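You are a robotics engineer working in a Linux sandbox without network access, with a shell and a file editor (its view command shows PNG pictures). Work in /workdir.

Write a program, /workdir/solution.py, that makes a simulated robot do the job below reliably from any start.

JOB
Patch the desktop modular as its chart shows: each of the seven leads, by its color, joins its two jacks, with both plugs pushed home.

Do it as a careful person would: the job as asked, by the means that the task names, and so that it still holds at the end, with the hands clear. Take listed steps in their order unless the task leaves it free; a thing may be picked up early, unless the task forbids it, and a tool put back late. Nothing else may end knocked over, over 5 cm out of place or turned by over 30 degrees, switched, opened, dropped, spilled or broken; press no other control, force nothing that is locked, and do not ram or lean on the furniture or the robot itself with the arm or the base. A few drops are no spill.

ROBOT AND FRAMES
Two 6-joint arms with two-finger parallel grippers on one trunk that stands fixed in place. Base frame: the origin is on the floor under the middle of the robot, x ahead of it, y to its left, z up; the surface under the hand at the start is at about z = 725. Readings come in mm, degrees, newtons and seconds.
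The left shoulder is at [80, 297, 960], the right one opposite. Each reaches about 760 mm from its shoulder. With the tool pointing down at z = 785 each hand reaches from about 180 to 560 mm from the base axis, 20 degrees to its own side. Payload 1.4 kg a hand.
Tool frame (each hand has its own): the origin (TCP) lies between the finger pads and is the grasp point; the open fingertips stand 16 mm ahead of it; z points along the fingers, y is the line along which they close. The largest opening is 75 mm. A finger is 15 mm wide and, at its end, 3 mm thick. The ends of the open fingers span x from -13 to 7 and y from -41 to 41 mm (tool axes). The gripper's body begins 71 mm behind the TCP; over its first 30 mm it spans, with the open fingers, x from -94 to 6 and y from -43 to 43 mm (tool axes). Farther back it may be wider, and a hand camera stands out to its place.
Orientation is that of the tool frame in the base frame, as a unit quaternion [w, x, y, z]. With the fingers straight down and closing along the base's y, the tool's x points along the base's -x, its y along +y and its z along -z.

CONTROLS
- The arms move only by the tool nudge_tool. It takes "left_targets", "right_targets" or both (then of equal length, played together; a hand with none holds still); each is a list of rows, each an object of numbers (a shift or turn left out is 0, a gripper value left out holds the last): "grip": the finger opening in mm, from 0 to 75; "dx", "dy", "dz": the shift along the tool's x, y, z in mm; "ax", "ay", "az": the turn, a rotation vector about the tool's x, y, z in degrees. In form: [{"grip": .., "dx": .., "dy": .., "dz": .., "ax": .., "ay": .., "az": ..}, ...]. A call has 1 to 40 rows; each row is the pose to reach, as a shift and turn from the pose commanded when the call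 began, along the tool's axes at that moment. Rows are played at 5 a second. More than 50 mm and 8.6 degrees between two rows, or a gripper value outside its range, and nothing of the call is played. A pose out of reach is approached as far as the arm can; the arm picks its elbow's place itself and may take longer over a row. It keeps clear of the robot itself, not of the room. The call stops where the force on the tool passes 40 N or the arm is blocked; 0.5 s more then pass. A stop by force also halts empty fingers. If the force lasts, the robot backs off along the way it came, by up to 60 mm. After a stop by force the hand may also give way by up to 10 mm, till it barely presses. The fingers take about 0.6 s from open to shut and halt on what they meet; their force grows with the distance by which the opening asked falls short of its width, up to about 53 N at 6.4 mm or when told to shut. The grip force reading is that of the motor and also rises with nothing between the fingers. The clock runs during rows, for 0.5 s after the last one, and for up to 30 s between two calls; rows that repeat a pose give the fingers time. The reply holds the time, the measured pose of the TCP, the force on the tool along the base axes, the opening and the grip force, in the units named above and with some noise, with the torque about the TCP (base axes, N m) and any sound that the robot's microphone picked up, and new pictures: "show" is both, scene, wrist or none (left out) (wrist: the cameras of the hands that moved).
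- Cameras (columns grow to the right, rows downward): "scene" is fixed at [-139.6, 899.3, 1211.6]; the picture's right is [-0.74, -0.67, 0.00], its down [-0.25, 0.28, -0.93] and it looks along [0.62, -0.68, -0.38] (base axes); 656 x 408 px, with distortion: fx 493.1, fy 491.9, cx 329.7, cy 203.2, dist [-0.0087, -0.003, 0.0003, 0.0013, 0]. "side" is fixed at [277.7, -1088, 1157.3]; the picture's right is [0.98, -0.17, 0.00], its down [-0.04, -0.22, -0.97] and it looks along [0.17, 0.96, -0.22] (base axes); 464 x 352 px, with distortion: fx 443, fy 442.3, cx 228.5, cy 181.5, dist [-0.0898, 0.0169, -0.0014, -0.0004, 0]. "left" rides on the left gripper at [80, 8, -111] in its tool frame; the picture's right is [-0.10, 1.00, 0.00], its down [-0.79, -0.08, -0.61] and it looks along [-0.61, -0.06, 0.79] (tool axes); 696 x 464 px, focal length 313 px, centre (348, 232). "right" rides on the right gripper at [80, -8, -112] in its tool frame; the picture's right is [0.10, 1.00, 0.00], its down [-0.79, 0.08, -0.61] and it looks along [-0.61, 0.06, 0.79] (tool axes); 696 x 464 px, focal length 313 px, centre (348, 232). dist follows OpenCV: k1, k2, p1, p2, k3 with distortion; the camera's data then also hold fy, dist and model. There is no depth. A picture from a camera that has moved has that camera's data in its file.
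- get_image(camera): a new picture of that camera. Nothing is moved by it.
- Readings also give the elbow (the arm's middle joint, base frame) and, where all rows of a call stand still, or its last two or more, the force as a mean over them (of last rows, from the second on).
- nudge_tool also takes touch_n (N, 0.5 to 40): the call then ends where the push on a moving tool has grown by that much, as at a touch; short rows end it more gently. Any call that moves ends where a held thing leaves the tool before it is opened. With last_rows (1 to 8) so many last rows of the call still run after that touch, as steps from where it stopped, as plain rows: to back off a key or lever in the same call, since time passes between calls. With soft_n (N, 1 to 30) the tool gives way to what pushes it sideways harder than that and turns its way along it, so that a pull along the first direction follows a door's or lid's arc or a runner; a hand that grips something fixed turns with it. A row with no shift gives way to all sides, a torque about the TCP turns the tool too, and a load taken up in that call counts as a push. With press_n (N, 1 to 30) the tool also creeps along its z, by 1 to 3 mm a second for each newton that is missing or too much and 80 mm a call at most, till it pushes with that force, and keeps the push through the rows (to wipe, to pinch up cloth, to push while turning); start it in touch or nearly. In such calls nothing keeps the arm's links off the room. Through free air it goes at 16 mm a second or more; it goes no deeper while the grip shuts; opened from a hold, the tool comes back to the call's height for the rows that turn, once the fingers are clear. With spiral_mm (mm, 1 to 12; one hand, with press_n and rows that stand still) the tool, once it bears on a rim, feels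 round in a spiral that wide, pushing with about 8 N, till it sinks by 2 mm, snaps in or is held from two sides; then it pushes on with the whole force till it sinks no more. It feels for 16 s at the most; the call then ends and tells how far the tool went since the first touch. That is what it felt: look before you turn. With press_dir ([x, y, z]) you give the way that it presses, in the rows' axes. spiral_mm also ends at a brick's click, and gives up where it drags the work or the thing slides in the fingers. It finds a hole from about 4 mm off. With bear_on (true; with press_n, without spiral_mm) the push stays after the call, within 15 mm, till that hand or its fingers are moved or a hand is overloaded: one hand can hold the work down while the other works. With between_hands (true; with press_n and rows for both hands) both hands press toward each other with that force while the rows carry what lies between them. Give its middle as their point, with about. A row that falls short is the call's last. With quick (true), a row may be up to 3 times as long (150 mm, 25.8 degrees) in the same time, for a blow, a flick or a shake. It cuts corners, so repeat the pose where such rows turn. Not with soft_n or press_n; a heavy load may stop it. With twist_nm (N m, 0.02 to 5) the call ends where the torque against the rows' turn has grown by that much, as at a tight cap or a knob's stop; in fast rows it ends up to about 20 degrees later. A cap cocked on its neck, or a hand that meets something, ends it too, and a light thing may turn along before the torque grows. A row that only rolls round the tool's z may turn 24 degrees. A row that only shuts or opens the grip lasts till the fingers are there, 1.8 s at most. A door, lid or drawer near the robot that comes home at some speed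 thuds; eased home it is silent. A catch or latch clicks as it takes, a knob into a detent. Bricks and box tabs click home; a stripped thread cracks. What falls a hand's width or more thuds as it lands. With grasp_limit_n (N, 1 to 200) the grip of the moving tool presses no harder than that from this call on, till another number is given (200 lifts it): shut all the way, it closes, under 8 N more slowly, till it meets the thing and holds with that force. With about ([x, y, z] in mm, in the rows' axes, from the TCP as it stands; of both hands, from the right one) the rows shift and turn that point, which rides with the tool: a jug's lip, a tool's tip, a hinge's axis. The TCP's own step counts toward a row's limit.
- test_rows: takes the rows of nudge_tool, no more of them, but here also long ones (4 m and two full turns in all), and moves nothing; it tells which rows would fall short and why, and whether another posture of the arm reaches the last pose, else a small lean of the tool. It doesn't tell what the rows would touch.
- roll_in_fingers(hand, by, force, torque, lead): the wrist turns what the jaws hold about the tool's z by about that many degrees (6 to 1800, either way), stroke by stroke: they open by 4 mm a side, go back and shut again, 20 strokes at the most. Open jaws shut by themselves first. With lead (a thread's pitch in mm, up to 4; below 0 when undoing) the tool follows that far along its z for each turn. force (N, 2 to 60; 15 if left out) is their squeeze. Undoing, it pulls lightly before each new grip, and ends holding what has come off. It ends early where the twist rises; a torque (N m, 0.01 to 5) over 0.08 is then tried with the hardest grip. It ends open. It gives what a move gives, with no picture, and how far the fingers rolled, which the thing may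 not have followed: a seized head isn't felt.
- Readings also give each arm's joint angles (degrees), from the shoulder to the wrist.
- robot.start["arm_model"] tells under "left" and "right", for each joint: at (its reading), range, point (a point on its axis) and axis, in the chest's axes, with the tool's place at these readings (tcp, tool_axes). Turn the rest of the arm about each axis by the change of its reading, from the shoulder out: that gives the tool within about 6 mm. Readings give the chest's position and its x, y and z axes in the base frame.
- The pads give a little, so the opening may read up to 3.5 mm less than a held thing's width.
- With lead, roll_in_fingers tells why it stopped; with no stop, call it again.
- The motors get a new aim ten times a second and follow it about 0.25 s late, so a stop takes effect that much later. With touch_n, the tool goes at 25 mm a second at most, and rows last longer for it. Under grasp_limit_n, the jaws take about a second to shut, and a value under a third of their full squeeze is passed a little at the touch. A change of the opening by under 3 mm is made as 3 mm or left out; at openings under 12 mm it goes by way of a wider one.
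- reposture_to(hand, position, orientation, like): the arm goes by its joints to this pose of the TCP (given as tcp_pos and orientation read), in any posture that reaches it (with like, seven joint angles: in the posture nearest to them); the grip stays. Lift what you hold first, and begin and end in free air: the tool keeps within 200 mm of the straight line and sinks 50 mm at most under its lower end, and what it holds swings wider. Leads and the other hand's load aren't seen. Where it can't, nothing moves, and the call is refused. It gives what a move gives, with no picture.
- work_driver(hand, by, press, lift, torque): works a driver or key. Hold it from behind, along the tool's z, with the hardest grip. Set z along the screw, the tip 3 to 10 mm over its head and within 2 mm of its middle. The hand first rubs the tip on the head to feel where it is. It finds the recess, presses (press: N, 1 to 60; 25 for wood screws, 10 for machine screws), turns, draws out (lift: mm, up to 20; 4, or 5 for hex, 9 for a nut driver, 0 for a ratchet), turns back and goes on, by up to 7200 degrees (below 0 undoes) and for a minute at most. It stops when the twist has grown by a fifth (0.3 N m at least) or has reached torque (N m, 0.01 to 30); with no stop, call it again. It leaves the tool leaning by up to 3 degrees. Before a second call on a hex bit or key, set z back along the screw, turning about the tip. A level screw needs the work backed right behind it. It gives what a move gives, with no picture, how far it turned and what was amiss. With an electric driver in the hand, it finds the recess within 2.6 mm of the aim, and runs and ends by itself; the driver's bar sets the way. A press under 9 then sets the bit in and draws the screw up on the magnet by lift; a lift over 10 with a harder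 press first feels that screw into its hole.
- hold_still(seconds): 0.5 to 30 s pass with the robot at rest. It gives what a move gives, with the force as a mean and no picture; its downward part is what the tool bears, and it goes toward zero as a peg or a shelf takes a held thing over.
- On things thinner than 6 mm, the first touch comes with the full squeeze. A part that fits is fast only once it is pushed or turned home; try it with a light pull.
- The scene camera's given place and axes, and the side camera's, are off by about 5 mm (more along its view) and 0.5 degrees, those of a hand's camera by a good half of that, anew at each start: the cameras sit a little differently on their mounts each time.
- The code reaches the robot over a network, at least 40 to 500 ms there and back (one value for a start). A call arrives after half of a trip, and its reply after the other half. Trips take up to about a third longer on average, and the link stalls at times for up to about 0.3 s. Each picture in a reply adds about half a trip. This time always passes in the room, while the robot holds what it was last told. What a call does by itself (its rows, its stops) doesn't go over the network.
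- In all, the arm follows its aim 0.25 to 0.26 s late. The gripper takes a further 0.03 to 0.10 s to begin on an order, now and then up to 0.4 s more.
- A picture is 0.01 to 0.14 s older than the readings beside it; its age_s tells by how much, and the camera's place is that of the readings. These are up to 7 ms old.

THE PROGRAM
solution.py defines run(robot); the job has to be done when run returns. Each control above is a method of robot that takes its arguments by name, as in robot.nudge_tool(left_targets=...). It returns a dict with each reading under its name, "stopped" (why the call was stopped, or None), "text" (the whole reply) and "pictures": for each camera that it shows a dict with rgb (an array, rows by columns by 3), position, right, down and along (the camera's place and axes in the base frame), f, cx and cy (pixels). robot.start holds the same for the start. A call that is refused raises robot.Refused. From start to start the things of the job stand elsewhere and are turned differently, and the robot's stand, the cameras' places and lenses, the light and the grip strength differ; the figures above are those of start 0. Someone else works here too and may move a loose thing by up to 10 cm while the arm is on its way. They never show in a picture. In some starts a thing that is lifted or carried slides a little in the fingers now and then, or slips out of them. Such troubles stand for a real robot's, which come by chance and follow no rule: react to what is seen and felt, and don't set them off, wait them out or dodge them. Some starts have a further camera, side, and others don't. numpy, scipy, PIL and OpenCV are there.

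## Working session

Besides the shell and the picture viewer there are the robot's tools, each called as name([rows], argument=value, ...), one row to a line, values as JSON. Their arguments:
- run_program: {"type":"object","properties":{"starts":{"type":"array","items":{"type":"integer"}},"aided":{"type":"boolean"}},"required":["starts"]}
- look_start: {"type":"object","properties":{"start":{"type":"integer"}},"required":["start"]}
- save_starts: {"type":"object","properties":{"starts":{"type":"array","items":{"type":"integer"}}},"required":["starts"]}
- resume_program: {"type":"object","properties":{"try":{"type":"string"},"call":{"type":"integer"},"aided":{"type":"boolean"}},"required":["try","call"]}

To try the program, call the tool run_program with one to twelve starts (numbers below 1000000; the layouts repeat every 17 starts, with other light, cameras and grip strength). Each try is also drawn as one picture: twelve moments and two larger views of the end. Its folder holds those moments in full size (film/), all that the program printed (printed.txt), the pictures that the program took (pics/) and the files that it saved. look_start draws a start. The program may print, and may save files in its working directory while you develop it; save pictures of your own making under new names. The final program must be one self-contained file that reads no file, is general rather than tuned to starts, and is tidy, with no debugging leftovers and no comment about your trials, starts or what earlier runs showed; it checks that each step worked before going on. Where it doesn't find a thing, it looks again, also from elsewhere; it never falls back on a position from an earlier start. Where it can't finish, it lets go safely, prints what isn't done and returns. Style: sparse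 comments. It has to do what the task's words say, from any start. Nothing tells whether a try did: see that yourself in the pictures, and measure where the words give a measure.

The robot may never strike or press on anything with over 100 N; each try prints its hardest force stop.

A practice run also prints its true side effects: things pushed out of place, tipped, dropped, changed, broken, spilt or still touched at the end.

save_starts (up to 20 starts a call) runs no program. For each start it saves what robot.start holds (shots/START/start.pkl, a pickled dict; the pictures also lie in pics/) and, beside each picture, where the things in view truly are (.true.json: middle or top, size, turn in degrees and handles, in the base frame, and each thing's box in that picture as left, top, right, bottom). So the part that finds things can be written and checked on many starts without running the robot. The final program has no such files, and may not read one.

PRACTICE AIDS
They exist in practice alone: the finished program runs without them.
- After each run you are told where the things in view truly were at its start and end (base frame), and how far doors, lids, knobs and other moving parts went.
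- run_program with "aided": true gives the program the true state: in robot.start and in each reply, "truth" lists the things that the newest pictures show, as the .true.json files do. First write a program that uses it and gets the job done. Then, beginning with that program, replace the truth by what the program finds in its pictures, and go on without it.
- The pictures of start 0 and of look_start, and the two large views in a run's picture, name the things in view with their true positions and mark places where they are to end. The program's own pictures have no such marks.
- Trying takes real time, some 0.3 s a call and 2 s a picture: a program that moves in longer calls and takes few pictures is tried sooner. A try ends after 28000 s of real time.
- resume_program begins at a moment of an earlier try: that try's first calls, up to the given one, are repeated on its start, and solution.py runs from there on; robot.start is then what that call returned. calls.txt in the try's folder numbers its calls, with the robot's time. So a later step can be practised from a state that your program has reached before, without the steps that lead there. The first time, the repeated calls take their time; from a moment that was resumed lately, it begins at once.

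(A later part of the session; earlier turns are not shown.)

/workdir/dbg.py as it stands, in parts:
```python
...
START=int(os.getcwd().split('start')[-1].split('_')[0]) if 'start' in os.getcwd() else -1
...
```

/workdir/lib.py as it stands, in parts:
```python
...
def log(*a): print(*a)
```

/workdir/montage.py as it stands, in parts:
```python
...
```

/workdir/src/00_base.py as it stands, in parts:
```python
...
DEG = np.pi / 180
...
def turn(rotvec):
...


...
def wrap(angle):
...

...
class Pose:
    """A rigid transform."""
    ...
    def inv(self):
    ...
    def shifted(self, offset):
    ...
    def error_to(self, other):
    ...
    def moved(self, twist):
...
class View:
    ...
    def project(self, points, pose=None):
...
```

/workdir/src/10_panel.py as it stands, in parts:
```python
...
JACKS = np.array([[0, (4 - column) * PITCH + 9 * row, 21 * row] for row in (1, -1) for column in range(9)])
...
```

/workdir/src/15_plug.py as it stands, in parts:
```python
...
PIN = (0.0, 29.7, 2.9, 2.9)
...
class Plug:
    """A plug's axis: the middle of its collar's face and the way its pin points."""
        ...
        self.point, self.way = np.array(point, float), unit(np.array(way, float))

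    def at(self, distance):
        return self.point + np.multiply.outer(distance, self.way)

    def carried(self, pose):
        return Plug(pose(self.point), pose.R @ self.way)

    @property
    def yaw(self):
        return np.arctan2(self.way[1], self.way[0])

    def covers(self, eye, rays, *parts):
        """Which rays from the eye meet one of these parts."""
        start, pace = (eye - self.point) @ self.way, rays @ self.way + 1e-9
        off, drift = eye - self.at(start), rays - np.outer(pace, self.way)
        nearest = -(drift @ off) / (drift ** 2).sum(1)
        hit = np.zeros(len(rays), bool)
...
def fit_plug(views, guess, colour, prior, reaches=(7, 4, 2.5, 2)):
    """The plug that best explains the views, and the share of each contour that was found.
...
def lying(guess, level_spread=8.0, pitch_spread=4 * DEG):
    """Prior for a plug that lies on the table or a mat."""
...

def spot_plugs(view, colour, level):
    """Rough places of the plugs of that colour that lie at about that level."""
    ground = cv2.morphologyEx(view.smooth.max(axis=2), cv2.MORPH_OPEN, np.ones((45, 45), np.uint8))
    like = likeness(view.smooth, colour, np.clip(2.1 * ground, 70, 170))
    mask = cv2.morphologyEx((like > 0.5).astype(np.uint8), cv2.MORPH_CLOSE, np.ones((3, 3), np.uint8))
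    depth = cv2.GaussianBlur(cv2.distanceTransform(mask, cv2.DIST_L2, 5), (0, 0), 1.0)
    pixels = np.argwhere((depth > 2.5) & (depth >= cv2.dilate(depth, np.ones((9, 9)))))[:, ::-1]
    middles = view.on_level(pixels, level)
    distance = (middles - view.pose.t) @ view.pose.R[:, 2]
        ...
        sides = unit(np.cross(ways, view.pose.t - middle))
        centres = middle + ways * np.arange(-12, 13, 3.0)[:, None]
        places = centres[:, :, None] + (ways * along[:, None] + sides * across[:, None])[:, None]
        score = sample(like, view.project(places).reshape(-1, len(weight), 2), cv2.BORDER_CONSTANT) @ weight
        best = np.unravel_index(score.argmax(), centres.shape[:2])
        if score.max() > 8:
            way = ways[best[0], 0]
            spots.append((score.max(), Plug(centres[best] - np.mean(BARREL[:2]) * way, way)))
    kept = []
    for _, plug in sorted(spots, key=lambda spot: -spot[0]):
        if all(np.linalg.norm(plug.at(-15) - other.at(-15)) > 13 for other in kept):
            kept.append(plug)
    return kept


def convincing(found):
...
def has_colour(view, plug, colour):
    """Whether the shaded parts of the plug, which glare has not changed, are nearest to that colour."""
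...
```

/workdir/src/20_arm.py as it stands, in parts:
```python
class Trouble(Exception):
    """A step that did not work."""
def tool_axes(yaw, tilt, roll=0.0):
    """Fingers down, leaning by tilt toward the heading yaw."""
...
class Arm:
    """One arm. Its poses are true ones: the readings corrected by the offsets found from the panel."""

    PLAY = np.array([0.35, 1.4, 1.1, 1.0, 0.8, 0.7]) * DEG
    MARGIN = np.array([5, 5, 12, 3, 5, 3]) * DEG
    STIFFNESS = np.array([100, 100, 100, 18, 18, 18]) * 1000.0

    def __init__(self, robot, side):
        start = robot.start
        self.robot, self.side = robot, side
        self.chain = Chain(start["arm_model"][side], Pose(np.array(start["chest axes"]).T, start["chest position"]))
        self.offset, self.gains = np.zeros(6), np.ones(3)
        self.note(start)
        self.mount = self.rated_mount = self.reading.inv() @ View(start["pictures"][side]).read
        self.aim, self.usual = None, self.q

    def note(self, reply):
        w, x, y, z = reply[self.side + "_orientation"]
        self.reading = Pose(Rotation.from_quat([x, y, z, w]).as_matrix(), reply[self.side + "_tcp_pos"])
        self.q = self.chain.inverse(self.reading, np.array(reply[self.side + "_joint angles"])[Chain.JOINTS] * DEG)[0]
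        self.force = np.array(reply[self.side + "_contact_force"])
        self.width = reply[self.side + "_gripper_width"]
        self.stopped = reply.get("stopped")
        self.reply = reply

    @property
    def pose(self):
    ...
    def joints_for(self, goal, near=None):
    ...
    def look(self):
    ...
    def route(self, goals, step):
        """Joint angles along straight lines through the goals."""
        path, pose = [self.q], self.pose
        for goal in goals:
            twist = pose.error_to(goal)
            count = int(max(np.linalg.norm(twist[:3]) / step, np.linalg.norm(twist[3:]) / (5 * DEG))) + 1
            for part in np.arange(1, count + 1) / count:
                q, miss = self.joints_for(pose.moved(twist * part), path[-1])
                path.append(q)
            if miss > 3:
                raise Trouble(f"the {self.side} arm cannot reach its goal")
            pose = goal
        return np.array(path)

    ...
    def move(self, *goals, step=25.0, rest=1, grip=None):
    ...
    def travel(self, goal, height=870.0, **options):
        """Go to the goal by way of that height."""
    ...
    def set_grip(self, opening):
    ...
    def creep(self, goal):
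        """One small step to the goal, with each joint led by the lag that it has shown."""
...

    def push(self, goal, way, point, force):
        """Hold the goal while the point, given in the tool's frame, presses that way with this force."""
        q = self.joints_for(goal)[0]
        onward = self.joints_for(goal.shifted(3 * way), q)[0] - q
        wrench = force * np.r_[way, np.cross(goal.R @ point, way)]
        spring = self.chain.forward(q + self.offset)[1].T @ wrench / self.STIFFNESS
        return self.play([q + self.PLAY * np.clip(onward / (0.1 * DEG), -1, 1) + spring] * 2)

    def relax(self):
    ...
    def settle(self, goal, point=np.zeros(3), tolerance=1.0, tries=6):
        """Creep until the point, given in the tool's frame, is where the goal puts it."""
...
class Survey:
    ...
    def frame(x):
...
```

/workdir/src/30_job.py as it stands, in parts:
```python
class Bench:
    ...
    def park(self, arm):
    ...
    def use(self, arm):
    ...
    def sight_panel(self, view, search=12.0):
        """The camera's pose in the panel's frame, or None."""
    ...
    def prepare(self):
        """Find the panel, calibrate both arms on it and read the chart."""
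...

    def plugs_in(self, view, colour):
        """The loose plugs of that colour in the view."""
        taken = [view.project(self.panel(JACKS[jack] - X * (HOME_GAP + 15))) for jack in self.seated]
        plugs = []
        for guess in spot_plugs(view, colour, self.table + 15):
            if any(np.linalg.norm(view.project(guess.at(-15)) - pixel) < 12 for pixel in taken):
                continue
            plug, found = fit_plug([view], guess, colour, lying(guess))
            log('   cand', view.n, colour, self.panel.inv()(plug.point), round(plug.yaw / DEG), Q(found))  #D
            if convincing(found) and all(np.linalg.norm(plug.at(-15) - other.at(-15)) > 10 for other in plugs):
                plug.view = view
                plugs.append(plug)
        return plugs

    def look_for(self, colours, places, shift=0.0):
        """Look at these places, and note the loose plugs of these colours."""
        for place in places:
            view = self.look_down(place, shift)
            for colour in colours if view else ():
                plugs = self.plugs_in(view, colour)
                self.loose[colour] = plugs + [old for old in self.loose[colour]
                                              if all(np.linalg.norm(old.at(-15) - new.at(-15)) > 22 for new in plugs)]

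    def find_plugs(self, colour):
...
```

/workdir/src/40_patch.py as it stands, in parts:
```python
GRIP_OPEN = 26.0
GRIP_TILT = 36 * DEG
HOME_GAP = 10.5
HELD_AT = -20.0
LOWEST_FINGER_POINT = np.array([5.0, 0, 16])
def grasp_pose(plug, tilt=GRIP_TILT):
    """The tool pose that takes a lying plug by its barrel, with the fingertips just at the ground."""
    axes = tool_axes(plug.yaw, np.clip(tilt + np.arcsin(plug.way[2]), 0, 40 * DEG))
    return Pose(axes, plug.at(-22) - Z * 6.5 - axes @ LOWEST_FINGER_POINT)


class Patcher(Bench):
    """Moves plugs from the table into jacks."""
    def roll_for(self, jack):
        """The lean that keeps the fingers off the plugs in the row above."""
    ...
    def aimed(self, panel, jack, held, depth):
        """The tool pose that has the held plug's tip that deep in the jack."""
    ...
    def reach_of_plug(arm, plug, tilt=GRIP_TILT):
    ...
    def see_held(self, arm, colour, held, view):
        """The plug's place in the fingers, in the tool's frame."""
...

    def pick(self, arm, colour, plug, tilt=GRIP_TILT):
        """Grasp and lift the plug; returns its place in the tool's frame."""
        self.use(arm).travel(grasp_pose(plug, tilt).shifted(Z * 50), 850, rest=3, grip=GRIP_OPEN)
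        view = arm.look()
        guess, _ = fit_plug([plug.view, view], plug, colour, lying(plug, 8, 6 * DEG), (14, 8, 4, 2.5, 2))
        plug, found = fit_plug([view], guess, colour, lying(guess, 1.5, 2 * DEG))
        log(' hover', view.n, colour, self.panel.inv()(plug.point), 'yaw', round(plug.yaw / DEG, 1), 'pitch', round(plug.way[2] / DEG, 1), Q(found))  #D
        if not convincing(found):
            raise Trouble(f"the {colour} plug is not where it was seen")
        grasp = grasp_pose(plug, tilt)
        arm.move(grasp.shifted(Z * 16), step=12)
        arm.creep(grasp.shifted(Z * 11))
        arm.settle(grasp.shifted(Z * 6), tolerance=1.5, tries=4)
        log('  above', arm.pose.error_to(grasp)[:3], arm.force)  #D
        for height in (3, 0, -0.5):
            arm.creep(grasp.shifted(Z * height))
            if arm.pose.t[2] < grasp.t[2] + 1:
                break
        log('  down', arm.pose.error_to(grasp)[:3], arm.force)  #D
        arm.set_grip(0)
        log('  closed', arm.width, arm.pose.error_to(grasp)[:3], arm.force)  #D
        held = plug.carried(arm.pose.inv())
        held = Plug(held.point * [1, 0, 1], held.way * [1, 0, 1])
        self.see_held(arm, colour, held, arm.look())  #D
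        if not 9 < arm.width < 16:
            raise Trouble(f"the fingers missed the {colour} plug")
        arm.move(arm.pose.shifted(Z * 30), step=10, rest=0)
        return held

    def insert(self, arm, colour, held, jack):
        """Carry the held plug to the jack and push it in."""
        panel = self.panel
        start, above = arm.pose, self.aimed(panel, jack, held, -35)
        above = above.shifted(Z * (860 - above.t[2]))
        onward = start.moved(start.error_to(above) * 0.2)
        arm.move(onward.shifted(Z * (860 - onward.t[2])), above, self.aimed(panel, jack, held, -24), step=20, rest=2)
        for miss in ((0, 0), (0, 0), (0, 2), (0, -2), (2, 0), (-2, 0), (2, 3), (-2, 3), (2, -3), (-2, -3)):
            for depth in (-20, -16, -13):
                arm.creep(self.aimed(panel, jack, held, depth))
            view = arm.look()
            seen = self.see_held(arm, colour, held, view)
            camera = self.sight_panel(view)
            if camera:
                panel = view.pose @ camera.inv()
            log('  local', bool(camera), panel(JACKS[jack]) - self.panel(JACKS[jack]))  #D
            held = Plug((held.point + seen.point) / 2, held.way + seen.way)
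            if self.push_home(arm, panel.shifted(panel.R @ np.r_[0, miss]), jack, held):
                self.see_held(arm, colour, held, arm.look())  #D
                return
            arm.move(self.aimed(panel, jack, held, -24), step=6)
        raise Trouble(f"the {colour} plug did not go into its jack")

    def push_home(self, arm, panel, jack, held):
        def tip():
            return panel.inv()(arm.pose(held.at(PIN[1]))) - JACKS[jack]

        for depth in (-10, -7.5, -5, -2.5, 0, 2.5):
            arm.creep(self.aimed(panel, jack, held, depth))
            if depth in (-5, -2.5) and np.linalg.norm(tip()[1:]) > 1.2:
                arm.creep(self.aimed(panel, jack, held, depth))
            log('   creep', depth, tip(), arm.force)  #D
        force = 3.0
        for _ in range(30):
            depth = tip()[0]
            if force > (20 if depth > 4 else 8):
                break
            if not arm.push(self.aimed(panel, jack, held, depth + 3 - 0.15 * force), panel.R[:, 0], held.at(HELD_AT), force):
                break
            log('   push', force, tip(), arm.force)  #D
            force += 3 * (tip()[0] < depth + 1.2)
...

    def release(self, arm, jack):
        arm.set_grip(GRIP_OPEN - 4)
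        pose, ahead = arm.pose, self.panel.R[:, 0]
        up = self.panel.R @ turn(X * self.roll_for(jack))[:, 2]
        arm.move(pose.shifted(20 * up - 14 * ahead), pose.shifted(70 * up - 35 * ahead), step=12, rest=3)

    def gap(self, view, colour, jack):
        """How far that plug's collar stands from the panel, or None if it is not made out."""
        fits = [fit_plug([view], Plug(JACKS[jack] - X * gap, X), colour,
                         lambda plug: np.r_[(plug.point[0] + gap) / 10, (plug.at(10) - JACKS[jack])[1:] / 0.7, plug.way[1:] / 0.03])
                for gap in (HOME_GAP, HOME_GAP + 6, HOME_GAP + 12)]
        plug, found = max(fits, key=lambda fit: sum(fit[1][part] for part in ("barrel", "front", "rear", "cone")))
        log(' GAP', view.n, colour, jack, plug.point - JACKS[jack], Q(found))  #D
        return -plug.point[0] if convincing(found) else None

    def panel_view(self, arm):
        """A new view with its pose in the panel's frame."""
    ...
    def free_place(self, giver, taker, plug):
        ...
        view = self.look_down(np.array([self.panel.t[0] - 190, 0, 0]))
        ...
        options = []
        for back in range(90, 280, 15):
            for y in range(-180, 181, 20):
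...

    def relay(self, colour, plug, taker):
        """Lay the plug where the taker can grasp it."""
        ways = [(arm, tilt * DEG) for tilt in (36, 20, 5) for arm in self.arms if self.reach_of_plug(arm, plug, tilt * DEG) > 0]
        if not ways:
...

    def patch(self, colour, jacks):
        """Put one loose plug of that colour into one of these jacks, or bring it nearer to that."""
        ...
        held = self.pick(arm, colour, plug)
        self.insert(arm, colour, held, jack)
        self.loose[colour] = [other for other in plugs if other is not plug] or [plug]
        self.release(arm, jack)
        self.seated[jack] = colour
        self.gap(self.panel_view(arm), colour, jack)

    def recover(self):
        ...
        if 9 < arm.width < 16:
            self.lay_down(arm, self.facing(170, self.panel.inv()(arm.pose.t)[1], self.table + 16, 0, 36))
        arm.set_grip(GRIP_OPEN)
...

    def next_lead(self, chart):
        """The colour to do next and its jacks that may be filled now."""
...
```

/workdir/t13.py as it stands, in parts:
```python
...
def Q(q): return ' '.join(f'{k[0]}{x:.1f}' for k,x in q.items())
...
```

```bash
cd /workdir && ls runs | tail -30 && d=$(ls -d runs/010_* | head -1); grep -vE '^   cand' $d/log.txt | cut -c1-220 | head -150
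```

```text
003_start16
003_start2
003_start3
003_start4
003_start5
003_start7
003_start8
004_start0
004_start7
005_start0
005_start16
005_start3
006_start0
006_start4
007_start0
007_start4
008_start0
008_start1
008_start11
008_start16
008_start2
008_start3
008_start4
008_start7
009_start0
009_start16
009_start2
009_start3
010_start0
010_start4
calibrated left 7 True [553.8  193.46 781.14] 5.240730197092275 [ 0.   -0.11  0.1   1.97  0.38 -2.75] [ 2.54  1.55 -0.42]
calibrated right 13 True [555.19 199.64 779.27] 6.208627585448431 [ 0.87 -0.12  0.7  -1.67 -0.19 -2.87] [0.81 0.19 0.07]
 hover 19 orange [-97.63 143.81 -35.11] yaw -0.7 pitch -0.4 b1.0 c1.0 p1.0 f0.9 r0.9 t0.8
  above [-1.08  0.19 -6.58] [-1.8 -0.8  2. ]
  down [2.18 0.25 0.61] [-5.  -0.5  5.2]
  closed 12.2 [ 1.17 -0.07  0.73] [-3.5 -1.   2.7]
  held 20 12.2 pred [-1.8  -0.   11.97] [-42.31   0.    41.29] seen [-1.87 -0.   12.33] [-42.44  -0.28  41.55] b0.4 c0.0 p0.3 f0.8 r0.7 t0.7
  held 21 12.3 pred [-1.8  -0.   11.97] [-42.31   0.    41.29] seen [-1.79 -0.09 11.97] [-42.63   0.23  40.81] b0.1 c0.0 p1.0 f0.4 r0.7 t0.8
  local True [-0.87  0.95 -0.41]
   creep -10 [-11.04  -0.19  -0.33] [-5.5  0.4  1. ]
   creep -7.5 [-10.     0.76  -1.5 ] [-5.3  0.   0.4]
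   creep -5 [-5.34 -0.3   0.22] [-4.4  0.2  0.8]
   creep -2.5 [-2.43 -0.95  0.56] [-4.  -0.2  1.7]
   creep 0 [-2.29 -1.02 -0.45] [-6.7  0.2  3. ]
   creep 2.5 [-2.09 -0.07 -2.88] [-8.5 -0.5  3.5]
   push 3.0 [-1.84  0.17 -2.34] [-6.8 -0.3  1.3]
   push 6.0 [3.53 1.04 1.47] [-4.7 -0.9 -1. ]
   push 6.0 [7.88 0.95 1.74] [-7.3 -0.5  0. ]
   push 6.0 [9.09 1.07 1.52] [-9.8 -2.4  1.4]
   push 6.0 [9.46 1.03 1.38] [-10.9  -0.2   3.4]
   push 9.0 [14.32  0.75  2.09] [-7.6 -0.4  0.1]
   push 9.0 [16.02  0.67  1.98] [-12.4  -1.4   0.5]
   push 9.0 [16.2   0.71  1.9 ] [-13.9  -1.1   2.1]
   push 12.0 [17.4   1.03  2.24] [-14.1  -1.1   1.4]
   push 12.0 [17.66  1.06  2.06] [-14.7  -1.5   2.6]
   push 15.0 [17.98  0.97  2.74] [-13.6  -1.5  -0.1]
   push 18.0 [18.63  1.2   3.13] [-15.6  -1.    0.8]
  relaxed [15.73 -0.61  1.31] [ 0.9 -0.4  1.7]
  held 22 12.3 pred [-1.79 -0.04 11.97] [-42.47   0.11  41.05] seen [-1.67 -0.12 12.3 ] [-42.35  -0.62  41.37] b0.1 c0.0 p0.2 f0.6 r0.7 t0.8
 GAP 23 orange 2 [-11.29  -0.33  -0.3 ] b1.0 c0.8 p0.2 f0.8 r1.0 t0.7
grasped 12.6 [-0.95  1.83 -0.67]
  F 3 [-0.68  1.61 -1.56] [-12.   -0.8   6.8] [-0.23  1.14 -2.29 -0.19 -0.54 -0.27]
  F 6 [ 0.4   1.41 -1.05] [-16.2   0.3   5.9] [-0.37  0.89 -2.59 -2.23 -0.6  -0.25]
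  F 9 [ 0.85  1.86 -0.77] [-17.1  -0.5   6.1] [-0.33  0.73 -3.36 -3.77 -0.3  -0.25]
  F 12 [ 1.73  1.68 -0.17] [-19.6  -0.4   5.7] [-0.49  0.5  -3.8  -5.59 -0.45 -0.33]
  F 15 [6.09 1.75 0.38] [-13.   -0.6   1.7] [-0.42 -0.14 -3.64 -7.41 -0.14 -0.3 ]
  F 18 [9.79 1.8  0.88] [-13.7  -1.3   0.8] [-0.62 -0.22 -4.23 -9.4  -0.4  -0.35]
   !! 149.7 left [528.6 294.5 814.5] [-19.6  -1.2   2.6] ['heard: snap']
  F 21 [12.73  2.01  1.35] [-19.6  -1.2   2.6] [ -0.68  -0.33  -5.   -10.99  -0.29  -0.34]
relaxed [10.94  1.68 -1.09]
 GAP 25 orange 2 [ 0.27 -0.12 -0.43] b1.0 c1.0 p0.5 f1.0 r1.0 t0.8
grasped 12.6 [ 0.24 -1.7  -0.49]
  F 3 [ 1.03  0.3  -0.09] [-12.5  -0.4   6.2] [-0.23  1.4  -2.16 -0.57 -0.16 -0.32]
  F 6 [1.44 0.35 0.2 ] [-17.2  -0.5   6.9] [-0.25  1.21 -2.84 -2.16  0.08 -0.35]
  F 9 [1.84 0.22 0.59] [-18.4  -0.5   7.1] [-0.41  0.95 -3.48 -3.64 -0.01 -0.31]
  F 12 [2.17 0.38 0.88] [-19.7  -1.2   6.8] [-0.48  0.65 -4.19 -4.96  0.01 -0.4 ]
  F 15 [2.78 0.42 1.27] [-24.9  -2.2   8.2] [-0.54  0.4  -4.7  -6.67  0.12 -0.39]
  F 18 [3.19 0.48 1.68] [-26.3  -0.8   8.7] [-0.67  0.2  -5.32 -8.33  0.06 -0.35]
  F 21 [3.3  0.57 2.07] [-27.5  -2.1   8. ] [-0.75  0.01 -5.97 -9.98  0.09 -0.45]
  F 24 [3.71 0.63 2.47] [-29.6  -1.5   8.8] [ -0.79  -0.25  -6.48 -11.68   0.26  -0.33]
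  F 27 [4.12 0.69 2.86] [-34.2  -1.7   9.9] [ -0.86  -0.47  -7.06 -13.35   0.36  -0.32]
  F 30 [4.43 0.75 3.25] [-35.5  -2.8   8.8] [ -0.89  -0.68  -7.67 -15.01   0.53  -0.46]
relaxed [1.29 0.38 0.44]
 GAP 27 orange 2 [ 0.1   0.   -0.35] b1.0 c1.0 p0.5 f1.0 r1.0 t0.8
grasped 12.6 [0.82 0.16 0.51]
  F 3 [1.61 0.08 0.51] [-15.   -1.    7.8] [-0.36  1.43 -2.32 -0.18 -0.46 -0.38]
  F 6 [1.92 0.15 1.01] [-16.   -1.3   7.2] [-0.43  1.29 -3.02 -1.81 -0.36 -0.38]
  F 9 [2.23 0.22 1.2 ] [-18.3   0.    6.8] [-0.5   1.02 -3.6  -3.44 -0.26 -0.37]
  F 12 [2.64 0.28 1.6 ] [-19.6  -1.2   6.7] [-0.56  0.79 -4.16 -5.12 -0.16 -0.36]
  F 15 [3.05 0.34 1.9 ] [-23.3  -0.6   7.4] [-0.63  0.55 -4.74 -6.77 -0.06 -0.35]
  F 18 [3.55 0.39 2.2 ] [-28.8  -2.4  10.3] [-0.74  0.29 -5.28 -8.45 -0.11 -0.31]
  F 21 [3.83 0.17 2.5 ] [-30.1  -1.5  10.3] [ -0.88   0.07  -5.9  -10.1   -0.13  -0.44]
  F 24 [4.15 0.33 2.89] [-31.4  -2.    9.4] [ -0.92  -0.16  -6.47 -11.77  -0.02  -0.42]
  F 27 [4.59 0.59 3.28] [-32.7  -2.3   8.3] [ -0.96  -0.45  -7.14 -13.12   0.1   -0.39]
  F 30 [4.89 0.56 3.67] [-33.   -2.1   8.8] [ -1.05  -0.66  -7.75 -14.78   0.18  -0.39]
  F 33 [5.1  0.63 4.17] [-34.9  -3.    7.2] [ -1.11  -0.85  -8.35 -16.46   0.28  -0.38]
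  F 36 [5.42 0.7  4.66] [-36.8  -3.2   8. ] [ -1.18  -1.1   -8.97 -17.96   0.37  -0.36]
  F 39 [6.23 0.72 4.85] [-39.1  -3.3   7.3] [ -1.24  -1.43  -9.43 -19.66   0.47  -0.35]
relaxed [1.85 0.35 0.57]
 GAP 29 orange 2 [-0.07 -0.03 -0.43] b1.0 c1.0 p0.2 f1.0 r0.9 t0.9
grasped 12.6 [ 1.94 -1.87  3.02]
  F 3 [2.4  0.06 1.33] [-11.1   0.    5.1] [-0.37  1.53 -2.61  0.32 -0.43 -0.26]
  F 6 [2.93 0.3  1.52] [-16.   -0.4   6.8] [-0.4   1.26 -3.19 -1.31 -0.31 -0.24]
  F 9 [3.24 0.47 2.02] [-19.2  -1.9   7.7] [-0.45  1.11 -3.78 -3.1  -0.18 -0.22]
  F 12 [3.67 0.62 2.51] [-21.4  -1.3   8.8] [-0.52  0.84 -4.44 -4.49 -0.16 -0.31]
  F 15 [4.17 0.58 2.7 ] [-24.3  -1.    9.6] [-0.6   0.56 -5.   -6.13 -0.07 -0.31]
  F 18 [4.56 0.54 3.02] [-26.5  -1.4   8.8] [-0.74  0.39 -5.48 -8.12 -0.12 -0.28]
  F 21 [4.85 0.41 3.31] [-29.6  -2.4   9.3] [-0.78  0.16 -6.09 -9.75  0.1  -0.32]
  F 24 [5.23 0.38 3.62] [-31.6  -1.2  10.1] [ -0.93  -0.06  -6.55 -11.65  -0.03  -0.4 ]
  F 27 [5.79 0.72 4.  ] [-31.9  -1.    7.8] [ -0.93  -0.34  -7.18 -13.11   0.18  -0.26]
  F 30 [6.09 0.69 4.3 ] [-33.7  -1.3   8.1] [ -1.02  -0.56  -7.81 -14.73   0.26  -0.26]
  F 33 [6.21 0.77 4.59] [-35.6  -2.1   8.6] [ -1.09  -0.84  -8.55 -16.03   0.34  -0.24]
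   !! 245.5 left [530.2 295.1 814.3] [-4.4 -1.   3.9] ['stopped in row 2 (left hand): the force on the tool passed its limit at 40 N (the readings are from after the stop); the commanded pose is now the measured one']
  F 36 [3.57 0.55 2.58] [-4.4 -1.   3.9] [0. 0. 0. 0. 0. 0.]
relaxed [2.61 0.14 1.4 ]
 GAP 31 orange 2 [-0.1   0.04 -0.46] b1.0 c1.0 p0.5 f1.0 r1.0 t0.7
grasped 12.6 [-1.07  0.47 -0.17]
  F -3 [-1.65 -0.36  0.23] [ 9.7  0.4 -0.4] [ 0.36 -1.42  2.15  0.66  0.48  0.24]
  F -6 [-3.71 -0.27 -0.68] [10.9  1.  -0.3] [ 0.4  -1.31  2.06  3.53  0.33  0.25]
  F -9 [-4.91 -0.15 -0.97] [12.3  0.5  1.3] [ 0.52 -1.18  2.86  5.08  0.28  0.27]
  F -12 [-6.12 -0.13 -1.46] [12.7  0.4  0.2] [ 0.6  -0.99  3.45  6.78  0.19  0.27]
  F -15 [-10.24  -0.05  -3.52] [13.6  1.6 -0.6] [ 0.69 -0.84  3.29  9.29  0.27  0.32]
relaxed [-7.41  0.58 -0.9 ]
 GAP 34 orange 2 [-6.01 -0.21 -0.38] b1.0 c1.0 p0.3 f0.7 r0.9 t0.6
 hover 36 orange [-89.68 183.14 -34.91] yaw 18.7 pitch -0.1 b1.0 c1.0 p1.0 f1.0 r0.8 t0.8
  above [-0.68 -1.29 -5.85] [ 2.7 -0.2 -3.4]
  down [ 1.83  1.2  -0.44] [0.6 0.  3.2]
  closed 12.5 [ 1.42  0.9  -0.41] [-0.7 -0.9  2.3]
  held 37 12.5 pred [-1.54  0.   13.2 ] [-42.03   0.    42.52] seen [-1.97 -0.74 13.11] [-42.31  -0.78  42.66] b0.3 c0.0 p0.8 f0.2 r0.5 t1.0
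  held 38 12.5 pred [-1.54  0.   13.2 ] [-42.03   0.    42.52] seen [-1.61 -0.18 13.3 ] [-41.74   0.02  43.12] b0.2 c0.0 p1.0 f0.3 r0.8 t1.0
  local True [-0.94 -0.86 -0.53]
   creep -10 [-10.69   0.07  -0.42] [ 0.3 -0.6  2. ]
   creep -7.5 [-5.5  -0.41  2.26] [-4.2  0.6  0.1]
   creep -5 [-5.34 -0.49  0.21] [-4.7  1.5  0.1]
   creep -2.5 [-2.15  0.95  0.39] [-5.2  1.2  0.8]
   creep 0 [-1.64  0.33 -1.36] [-4.1  1.6  1.2]
   creep 2.5 [-1.09  0.59 -1.18] [-6.   1.6  1.7]
   push 3.0 [-0.65  0.94 -0.89] [-7.4  0.3  1.8]
   push 6.0 [-0.14  1.35 -0.58] [-9.7  0.   0.5]
  relaxed [-1.15  0.85 -0.81] [-0.7 -0.5  0.9]
  held 39 12.5 pred [-1.57 -0.09 13.25] [-41.89   0.01  42.82] seen [-1.71 -0.12 13.27] [-41.79   0.04  43.16] b0.1 c0.0 p1.0 f0.2 r0.7 t1.0
  local True [-0.28  1.34 -0.51]
   creep -10 [-9.67 -0.5   0.66] [-3.7 -0.4  1.6]
   creep -7.5 [-7.25 -0.79  0.97] [-3.4  0.2  0. ]
   creep -5 [-3.5  -0.24  1.05] [-4.9  1.4 -0.1]
   creep -2.5 [-1.88 -0.11  0.65] [-5.   1.   0.4]
   creep 0 [-0.65 -0.47  0.91] [-5.7  1.   2.1]
   creep 2.5 [-0.11 -0.13  0.46] [-7.6  0.1  4. ]
   push 3.0 [3.7  0.73 2.37] [-6.1  0.5  0.8]
   push 3.0 [7.89 0.58 2.26] [-5.4  0.8  0.3]
   push 3.0 [9.34 0.82 2.24] [-9.2  0.4  2.6]
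   push 3.0 [9.62 0.88 2.2 ] [-9.5 -0.5  2.4]
   push 6.0 [10.13  1.12  2.5 ] [-10.1   0.4   1.8]
   push 9.0 [11.27  1.47  2.9 ] [-13.1   0.5   1.7]
   push 12.0 [11.89  1.5   3.13] [-13.8  -0.3   1.7]
   push 15.0 [17.62  1.84  3.69] [-12.6  -0.7  -1.2]
   push 15.0 [17.89  1.94  2.83] [-17.5   0.2   0.8]
   push 18.0 [18.41  1.89  3.42] [-16.4   0.    1.8]
  relaxed [15.58  0.48  1.72] [-2.1  0.4  2.3]
  held 40 12.5 pred [-1.64 -0.1  13.26] [-41.84   0.02  42.99] seen [-1.67 -0.35 13.48] [-41.86  -0.69  43.22] b0.2 c0.0 p0.5 f0.7 r0.8 t0.7
 GAP 41 orange 4 [-13.08   0.17  -0.52] b1.0 c1.0 p0.3 f0.8 r1.0 t0.2
grasped 12.6 [-0.12  1.98 -0.83]
  F 3 [ 1.19  2.56 -1.18] [-10.8   1.2   4.5] [-0.53  1.25 -1.8  -0.96 -0.88 -0.35]
  F 6 [ 1.73  2.8  -0.7 ] [-10.8   1.6   3.9] [-0.78  1.13 -2.61 -2.24 -0.64 -0.32]
  F 9 [ 2.56  3.   -0.22] [-12.1   0.6   3.2] [-0.9   0.94 -3.15 -3.74 -0.12 -0.2 ]
  F 12 [ 3.67  3.09 -0.12] [-15.3   0.8   2.8] [-1.16  0.62 -3.56 -5.36 -0.02 -0.26]
  F 15 [4.13 3.54 0.16] [-17.1   0.1   4.1] [-1.37  0.44 -4.42 -6.43  0.29 -0.09]
  F 18 [5.04 3.64 0.54] [-19.1   0.3   4.3] [-1.52  0.2  -4.87 -8.01  0.68 -0.19]
  F 21 [11.49  3.67  1.36] [-14.1  -0.4  -0.3] [-1.48 -0.68 -4.25 -9.73  0.95 -0.25]
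relaxed [ 9.55  2.58 -0.5 ]
 GAP 43 orange 4 [-2.58  0.06 -0.25] b1.0 c1.0 p0.4 f0.8 r0.9 t0.7
grasped 12.6 [ 0.52 -1.5   0.91]
  F 3 [ 1.7   0.57 -0.27] [-13.3   1.    4.7] [-0.61  1.31 -2.1  -0.26 -0.51 -0.56]
  F 6 [2.62 0.78 0.35] [-13.1   1.    4.7] [-0.89  1.21 -2.53 -2.22 -0.38 -0.42]
  F 9 [3.97 1.13 0.74] [-14.2   0.8   3.7] [-1.12  0.9  -3.05 -3.56 -0.3  -0.41]
   !! 394.2 left [538.7 198.6 812.9] [-15.4   0.7   3. ] ['heard: snap']
  F 12 [5.47 1.28 1.35] [-15.4   0.7   3. ] [-1.36  0.75 -3.38 -5.59 -0.16 -0.51]
  F 15 [6.78 1.34 1.84] [-18.2   0.    3.8] [-1.59  0.58 -3.96 -7.15  0.1  -0.5 ]
  F 18 [7.22 1.68 2.23] [-21.6   0.6   3.8] [-1.83  0.46 -4.77 -8.47  0.34 -0.49]
  F 21 [7.87 2.01 2.12] [-22.8  -1.    4.8] [-2.01  0.11 -5.35 -9.73  0.63 -0.42]
```

```bash
cd /workdir && cat lib.py && cat st1.py && cat t13.py && cat t9.py
```

```text
import glob,pickle,time,sys,json
for f in sorted(glob.glob('/workdir/src/*.py')): exec(compile(open(f).read(),f,'exec'))
np.set_printoptions(precision=2,suppress=True,linewidth=200)
from montage import montage
def mkview(d):
    v=View(dict(rgb=d['rgb'],f=d['f'],cx=348,cy=232,right=X,down=Y,along=Z,position=[0,0,0]),np.array(d.get('gains',[1.,1,1]))/d.get('gains',[1.])[0]); v.pose=Pose(*d['pose']); v.d=d
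    return v
def loadview(run,n): return mkview(pickle.load(open(f'/workdir/runs/{run}/view{n:03d}.pkl','rb')))
def bgr(v): return np.clip(v.rgb[...,::-1],0,255).astype(np.uint8).copy()
def draw(im,v,p,col=(0,255,255),k=1,off=(0,0)):
    pts=v.project(p.outline(v.pose.t)[0])
    for q in pts: cv2.circle(im,tuple(np.round(((q-off+.5)*k-.5)*16).astype(int)),8,col,-1,cv2.LINE_AA,4)
def log(*a): print(*a)
import sys,re,glob,numpy as np
np.set_printoptions(precision=1,suppress=True,linewidth=200)
def vec(l): return [np.array(x.split(),float) for x in re.findall(r'\[([-0-9. e+]+)\]',l)]
rows=[]
for f in sorted(glob.glob(f'/workdir/runs/{sys.argv[1]}_start*/log.txt')):
    cur=None;out=[]
    for l in open(f):
        if l.startswith('PATCH'): out.append('| '+' '.join(l.split()[2:4]))
        if l.startswith('  local'): cur=[]
        if l.startswith(('   creep','   push')) and cur is not None: cur.append(vec(l)[0])
        if l.startswith('  relaxed') and cur:
            c=np.array(cur); ok=vec(l)[0][0]>8
            k=np.argmax(c[:,0]>-2.2) if (c[:,0]>-2.2).any() else len(c)-1
            inn=c[(c[:,0]>5)&(c[:,0]<11)]
            rows.append((ok,*c[k][1:],*(inn[:,1:].mean(0) if len(inn) else (np.nan,np.nan))))
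            out.append('ok' if ok else f'miss{c[-1]}'); cur=None
    print(f[-16:-8],' '.join(out))
r=np.array(rows); ok=r[:,0]>0
print(len(r),ok.sum(),'at contact ok',r[ok,1:3].mean(0),r[ok,1:3].std(0),'miss',r[~ok,1:3].mean(0),r[~ok,1:3].std(0),'inside',np.nanmean(r[:,3:],0),np.nanstd(r[:,3:],0))
from lib import *
import re
def Q(q): return ' '.join(f'{k[0]}{x:.1f}' for k,x in q.items())
def vec(l): return [np.array(x.split(),float) for x in re.findall(r'\[([-0-9. e+]+)\]',l)]
E=[]
for s in (0,2,3,16):
    run=f'009_start{s}'; L=open(f'runs/{run}/log.txt').read().split('\n')
    c=[l for l in L if l.startswith('calibrated')][-1]; P=Pose(turn(Z*float(c.split(']')[1].split()[0])*DEG),vec(c)[0]); table=P.t[2]-55
    for n in (9,10,17) if s==16 else (10,):
        v=loadview(run,n); t=time.time(); out={}
        for c in COLOURS:
            for g in spot_plugs(v,c,table+15):
                x,y,_=P.inv()(g.point)
                if x>-15: continue
                p,q=fit_plug([v],g,c,lying(g))
                if convincing(q): out.setdefault(c,[]).append((round(P.inv()(p.point)[1]),has_colour(v,p,c)))
        print(s,n,out,round(time.time()-t,1))
    for l in L:
        if l.startswith(' hover'):
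            n,c=int(l.split()[1]),l.split()[2]; v=loadview(run,n); ref=vec(l)[0]; best=None
            for g in spot_plugs(v,c,table+15):
                p,q=fit_plug([v],g,c,lying(g,8,3*DEG)); d=P.inv()(p.point)-ref
                if best is None or np.linalg.norm(d)<np.linalg.norm(best[0]): best=(d,q,p)
            if best is None: print(s,n,c,'none'); continue
            E.append(np.r_[best[0],ref[2]])
            if not convincing(best[1]) or not has_colour(v,best[2],c) or c=='white' or np.abs(best[0]).max()>3: print(s,n,c,best[0],ref[2],Q(best[1]),has_colour(v,best[2],c))
E=np.array(E); E=E[np.abs(E[:,:3]).max(1)<8]; print(len(E),E.mean(0),E.std(0),(E[:,2]+E[:,3]).std())
from lib import *
S=pickle.load(open('set3.pkl','rb'))
for s in S:
    d=[r for r in S[s]['views'] if r['tag']=='chart'][0]
    v=mkview(dict(d,rgb=d['rgb'].astype(np.float32)))
    qs=[c for c in dark_quadrilaterals(v) if np.ptp(c[:,0])>200]; t=time.time(); print(s,len(qs),list((read_chart(v) or {}).values()),round(time.time()-t,2))
    if s in (0,3,16): print(chart_dots(v,qs[0]).round(2)[[0],:].round(0)); print(chart_dots(v,qs[0])[1:])
```

```bash
cd /workdir && python3 - <<'P'
import re
def sub(f,a,b,n=1):
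    s=open(f).read(); assert s.count(a)>=1,(f,a); open(f,'w').write(s.replace(a,b,n))
f='src/20_arm.py'
sub(f,"np.array([100, 100, 100, 18, 18, 18]) * 1000.0","np.array([80, 80, 80, 14, 14, 14]) * 1000.0")
sub(f,"self.offset, self.gains = np.zeros(6), np.ones(3)\n","self.offset, self.gains, self.snaps = np.zeros(6), np.ones(3), 0\n")
sub(f,"""        self.reply = reply
""","""        self.snaps += any("heard" in line and "snap" in line for line in reply.get("text", "").splitlines())
        self.reply = reply  #D
""")
sub(f,"if miss > 3:","if miss > 35:")
sub(f,'''    def push(self, goal, way, point, force):
        """Hold the goal while the point, given in the tool's frame, presses that way with this force."""
        q = self.joints_for(goal)[0]
        onward = self.joints_for(goal.shifted(3 * way), q)[0] - q
        wrench = force * np.r_[way, np.cross(goal.R @ point, way)]
''','''    def push(self, goal, way, point, force):
        """Go on that way from the goal, and press at the point with this force."""
        q = self.joints_for(goal)[0]
        onward = self.joints_for(goal.shifted(3 * way), q)[0] - q
        wrench = np.r_[force, np.cross(point - goal.t, force)]
''')
f='src/30_job.py'
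s=open(f).read()
a=s.index("    def plugs_in("); b=s.index("    def look_for(")
s=s[:a]+'''    def plugs_in(self, view, colour, guesses=()):
        """The loose plugs of that colour in the view."""
        taken = [view.project(self.panel(JACKS[jack] - X * 15)) for jack in self.seated]
        fits = []
        for guess in [*spot_plugs(view, colour, self.table + 15), *guesses]:
            if self.panel.inv()(guess.at(-15))[0] > 0 or any(np.linalg.norm(view.project(guess.at(-15)) - pixel) < 12 for pixel in taken):
                continue
            plug, found = fit_plug([view], guess, colour, lying(guess))
            log('   cand', view.n, colour, self.panel.inv()(plug.point), round(plug.yaw / DEG), Q(found), has_colour(view, plug, colour))  #D
            if convincing(found) and 0 < plug.at(-15)[2] - self.table < 45 and has_colour(view, plug, colour):
                fits.append((sum(found.values()), plug))
        return distinct(plug for _, plug in sorted(fits, key=lambda fit: -fit[0]))

'''+s[b:]
s=s.replace('''                plugs = self.plugs_in(view, colour)
                self.loose[colour] = plugs + [old for old in self.loose[colour]
                                              if all(np.linalg.norm(old.at(-15) - new.at(-15)) > 22 for new in plugs)]
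''','''                self.loose[colour] = distinct(self.plugs_in(view, colour) + self.loose[colour], 22)
''')
open(f,'w').write(s)
f='src/15_plug.py'
sub(f,'''    kept = []
    for _, plug in sorted(spots, key=lambda spot: -spot[0]):
        if all(np.linalg.norm(plug.at(-15) - other.at(-15)) > 13 for other in kept):
            kept.append(plug)
    return kept
''','''    return distinct(plug for _, plug in sorted(spots, key=lambda spot: -spot[0]))
''')
sub(f,'''def spot_plugs(''','''def distinct(plugs, apart=13):
    kept = []
    for plug in plugs:
        if all(plug.distance(other) > apart for other in kept):
            kept.append(plug)
    return kept


def spot_plugs(''')
sub(f,'''    @property
    def yaw(self):''','''    def distance(self, other):
        return np.linalg.norm(self.at(-15) - other.at(-15))

    @property
    def yaw(self):''')
f='src/40_patch.py'
s=open(f).read()
s=s.replace("GRIP_TILT = 36 * DEG\nHOME_GAP = 10.5\n","GRIP_TILT = 40 * DEG\nSLOPE = 0.35\n")
s=s.replace("0, 40 * DEG))","0, 42 * DEG))")
a=s.index("    def pick("); b=s.index("        grasp = grasp_pose(plug, tilt)\n        arm.move(grasp.shifted(Z * 16)")
s=s[:a]+'''    def hover(self, arm, colour, plug, tilt):
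        """Bring the open fingers over the plug, following it if it has moved; returns it as seen from there."""
        for _ in range(4):
            self.use(arm).travel(grasp_pose(plug, tilt).shifted(Z * 50), 850, rest=3, grip=GRIP_OPEN)
            view = arm.look()
            seen = min(self.plugs_in(view, colour, [plug]), key=plug.distance, default=None)
            if seen is None or self.reach_of_plug(arm, seen, tilt) < -3 * DEG:
                break
            log(' hover', view.n, colour, self.panel.inv()(seen.point), 'yaw', round(seen.yaw / DEG, 1), 'pitch', round(seen.way[2] / DEG, 1), 'moved', seen.point - plug.point)  #D
            if seen.distance(plug) < 20 and abs(wrap(seen.yaw - plug.yaw)) < 15 * DEG:
                return seen
            plug = seen
        raise Trouble(f"the {colour} plug is not where it was seen")

    def pick(self, arm, colour, plug, tilt=GRIP_TILT):
        """Grasp and lift the plug; returns its place in the tool's frame."""
        plug = self.hover(arm, colour, plug, tilt)
'''+s[b:]
a=s.index("    def insert("); b=s.index("    def release(")
s=s[:a]+'''    def insert(self, arm, colour, held, jack):
        """Carry the held plug to the jack and push it in."""
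        panel = self.panel
        start, above = arm.pose, self.aimed(panel, jack, held, -35)
        above = above.shifted(Z * (860 - above.t[2]))
        onward = start.moved(start.error_to(above) * 0.2)
        arm.move(onward.shifted(Z * (860 - onward.t[2])), above, self.aimed(panel, jack, held, -24), step=20, rest=2)
        for miss in ((0, 0), (0, 0), (0, 1.5), (0, -2), (2, 0), (-2, 0), (2, 3), (-2, 3), (2, -3), (-2, -3)):
            for depth in (-20, -16, -13):
                arm.creep(self.aimed(panel, jack, held, depth))
            view = arm.look()
            seen = self.see_held(arm, colour, held, view)
            camera = self.sight_panel(view)
            if camera:
                panel = view.pose @ camera.inv()
            log('  local', bool(camera), panel(JACKS[jack]) - self.panel(JACKS[jack]))  #D
            held = Plug((held.point + seen.point) / 2, held.way + seen.way)
            if self.enter(arm, panel.shifted(panel.R @ np.r_[0, miss] + 0.7 * Z), jack, held):
                return self.push_home(arm, panel, jack, held)
            arm.move(self.aimed(panel, jack, held, -24), step=6)
        raise Trouble(f"the {colour} plug did not go into its jack")

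    @staticmethod
    def tip(arm, panel, jack, held):
        """The held plug's tip, measured from the jack's mouth."""
        return panel.inv()(arm.pose(held.at(PIN[1]))) - JACKS[jack]

    def enter(self, arm, panel, jack, held):
        """Bring the tip gently into the jack; tells whether it went in."""
        ahead = panel.R[:, 0]
        for _ in range(9):
            depth = self.tip(arm, panel, jack, held)[0]
            if depth > -3:
                break
            arm.creep(self.aimed(panel, jack, held, depth + 2.5))
            log('   creep', self.tip(arm, panel, jack, held), arm.force)  #D
        for force in (0, 0, 2, 4, 5, 5):
            goal = self.aimed(panel, jack, held, self.tip(arm, panel, jack, held)[0] + 3 - 0.2 * force)
            went = arm.push(goal, ahead, panel(JACKS[jack]), force * ahead)
            log('   push', force, self.tip(arm, panel, jack, held), arm.force)  #D
            if self.tip(arm, panel, jack, held)[0] > 4:
                return True
            if not went:
                break
        arm.relax()
        log('  relaxed', self.tip(arm, panel, jack, held), arm.force)  #D
        return False

    def push_home(self, arm, panel, jack, held, slope=None):
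        """Push the held plug on with growing force until it snaps home. Leaning the push down spares the weak wrist."""
        ahead, snaps, force = panel.R[:, 0], arm.snaps, 5.0
        slope = SLOPE if slope is None else slope
        for _ in range(30):
            depth = self.tip(arm, panel, jack, held)[0]
            goal = self.aimed(panel, jack, held, depth + 3 - 0.15 * force)
            went = arm.push(goal, ahead, panel(JACKS[jack]), force * (ahead - slope * Z))
            log('   home', force, self.tip(arm, panel, jack, held), arm.force, (arm.aim - arm.q) / DEG if went else None)  #D
            force += 2.5 * (self.tip(arm, panel, jack, held)[0] < depth + 1.2)
            if not went or arm.snaps > snaps or force > 25:
                break
        arm.relax()
        log('  HOME', arm.snaps > snaps, jack, force, self.tip(arm, panel, jack, held), arm.force)  #D
        return arm.snaps > snaps

    def push_again(self, arm, jack, gap):
        """Grasp a plug that stands out of its jack with the fingers lying flatter, and push it home."""
        view = arm.look()
        camera = self.sight_panel(view)
        panel = view.pose @ camera.inv() if camera else self.panel
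        roll, tilt = self.roll_for(jack), (58 if JACKS[jack, 2] > 0 else 50) * DEG
        up, ahead = panel.R @ turn(X * roll)[:, 2], panel.R[:, 0]
        plug = Plug(JACKS[jack] - X * gap, X).carried(panel)
        grasp = Pose(panel.R @ tool_axes(0, tilt, roll), plug.at(-26) + 6 * up)
        arm.move(grasp.shifted(55 * up - 25 * ahead), grasp.shifted(16 * up - 4 * ahead), step=12, grip=GRIP_OPEN)
        arm.settle(grasp)
        arm.set_grip(0)
        log('  regrasp', arm.width, arm.pose.error_to(grasp)[:3], arm.force)  #D
        snapped = 9 < arm.width < 16 and self.push_home(arm, panel, jack, plug.carried(arm.pose.inv()), 0.1)
        self.release(arm, jack)
        return snapped

'''+s[b:]
s=s.replace("for gap in (HOME_GAP, HOME_GAP + 6, HOME_GAP + 12)]","for gap in (0, 6, 12, 19)]")
s=s.replace('''        self.insert(arm, colour, held, jack)
        self.loose[colour] = [other for other in plugs if other is not plug] or [plug]
        self.release(arm, jack)
        self.seated[jack] = colour
        self.gap(self.panel_view(arm), colour, jack)
''','''        snapped = self.insert(arm, colour, held, jack)
        self.loose[colour] = [other for other in plugs if other is not plug] or [plug]
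        self.seated[jack] = colour
        self.release(arm, jack)
        for _ in range(3):
            gap = self.gap(self.panel_view(arm), colour, jack)
            if snapped if gap is None else gap < 1.5:
                break
            snapped = self.push_again(arm, jack, 11 if gap is None else gap)
''')
s=s.replace("for tilt in (36, 20, 5) for arm in self.arms if self.reach_of_plug(arm, plug, tilt * DEG) > 0]","for tilt in (40, 25, 10) for arm in self.arms if self.reach_of_plug(arm, plug, tilt * DEG) > 0]")
s=s.replace("for back in range(90, 280, 15):","for back in range(90, 230, 10):")
s=s.replace("self.table + 16, 0, 36))","self.table + 16, 0, 40))")
open(f,'w').write(s)
P
cat > e10.py <<'E'
def run(robot):
    global SLOPE
    SLOPE={0:.35,1:.35,2:.2,3:.5,4:.2,16:.5}.get(START,.35)
    J=Patcher(robot)
    try:
        chart=J.prepare(); log(chart,{c:len(p) for c,p in J.loose.items()},list(J.left.reply))
        fails=0
        for k in range(24):
            if len(J.seated)>=6 or fails>3: break
            try: J.patch(*J.next_lead(chart))
            except Trouble as t:
                log('TROUBLE',t); fails+=1; J.recover()
        J.park(J.active)
        print(len(J.seated),fails)
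    except Exception: log(traceback.format_exc()); print('crash')
E
./mk.sh e10.py && python3 t9.py | grep -E '^[0-9]+ [0-9]' ; python3 t13.py | tail -20
```

```text
0 8 [[0, 11], [9, 14], [1, 13], [2, 12], [3, 15], [5, 16], [6, 17]] 0.02
1 6 [[0, 11], [9, 14], [1, 13], [2, 12], [3, 15], [5, 16], [6, 17]] 0.02
2 8 [[0, 11], [9, 14], [1, 13], [2, 12], [3, 15], [5, 16], [6, 17]] 0.02
3 7 [[0, 11], [9, 14], [1, 13], [2, 12], [3, 15], [5, 16], [6, 17]] 0.02
4 6 [[0, 11], [9, 14], [1, 13], [2, 12], [3, 15], [5, 16], [6, 17]] 0.02
5 15 [[0, 11], [9, 14], [1, 13], [2, 12], [3, 15], [5, 16], [6, 17]] 0.02
7 12 [[0, 11], [9, 14], [1, 13], [2, 12], [3, 15], [5, 16], [6, 17]] 0.02
8 13 [[0, 11], [9, 14], [1, 13], [2, 12], [3, 15], [5, 16], [6, 17]] 0.02
11 6 [[0, 11], [9, 14], [1, 13], [2, 12], [3, 15], [5, 16], [6, 17]] 0.03
16 12 [[0, 11], [9, 14], [1, 13], [2, 12], [3, 15], [5, 16], [6, 17]] 0.02
0 10 {'red': [(395, True), (361, True)], 'orange': [(139, True), (175, True)], 'green': [(212, True), (249, True)], 'blue': [(287, True), (325, True)]} 0.3
0 39 purple [  6.15 -12.92  -6.41] -32.98 b1.0 c0.5 p0.8 f0.7 r0.6 t0.6 True
0 41 purple [  5.32 -11.74  -5.83] -32.61 b1.0 c0.5 p0.7 f0.9 r0.5 t0.2 True
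0 66 white [-5.21  0.91  3.25] -32.85 b1.0 c1.0 p1.0 f0.9 r0.6 t0.9 True
0 69 white [-4.93  0.84  2.87] -32.93 b1.0 c1.0 p1.0 f0.9 r0.8 t0.9 True
0 72 white [-8.03  1.29  5.29] -35.23 b1.0 c1.0 p1.0 f1.0 r0.8 t0.8 True
2 10 {'red': [(446, True)], 'orange': [(210, True), (246, True)], 'green': [(285, True), (323, True)], 'blue': [(364, True), (404, True)]} 0.3
2 44 white [ 0.39 -0.   -0.25] -36.15 b1.0 c1.0 p1.0 f1.0 r0.9 t0.8 True
2 51 white [-0.64  0.68  0.48] -36.51 b1.0 c1.0 p0.5 f1.0 r0.9 t0.8 True
2 54 white [-39.75 -18.09 -24.1 ] -12.05 b1.0 c1.0 p0.6 f1.0 r0.8 t0.6 True
2 56 white [-0.3   0.36  0.25] -36.1 b1.0 c1.0 p0.7 f1.0 r0.9 t0.9 True
3 10 {'red': [(398, True), (364, True)], 'orange': [(178, True), (141, True)], 'green': [(252, True), (216, True)], 'blue': [(329, True), (290, True)]} 0.5
3 95 white [-0.43  0.04  0.24] -35.62 b1.0 c1.0 p1.0 f1.0 r0.7 t0.8 True
3 97 white [-1.06  0.08  0.66] -35.14 b1.0 c1.0 p1.0 f1.0 r0.6 t0.8 True
3 99 white [-1.53  0.13  1.05] -35.73 b1.0 c1.0 p0.8 f1.0 r0.7 t0.9 True
3 102 white [-4.28  0.24  2.78] -37.83 b1.0 c1.0 p0.8 f0.8 r0.9 t0.9 True
16 9 {'red': [(420, True), (383, True)], 'green': [(271, True), (233, True)], 'blue': [(346, True), (309, True)]} 0.4
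16 10 {'red': [(383, True)], 'orange': [(198, True), (162, True)], 'green': [(273, True), (236, True)], 'blue': [(348, True), (309, True)]} 0.5
16 17 {'yellow': [(-337, True), (-373, True)], 'purple': [(-188, True), (-227, True)], 'white': [(-301, True), (-265, True)]} 0.4
36 [ -0.69   0.07   0.44 -34.91] [1.34 0.46 0.85 1.64] 1.9133956741309976
```

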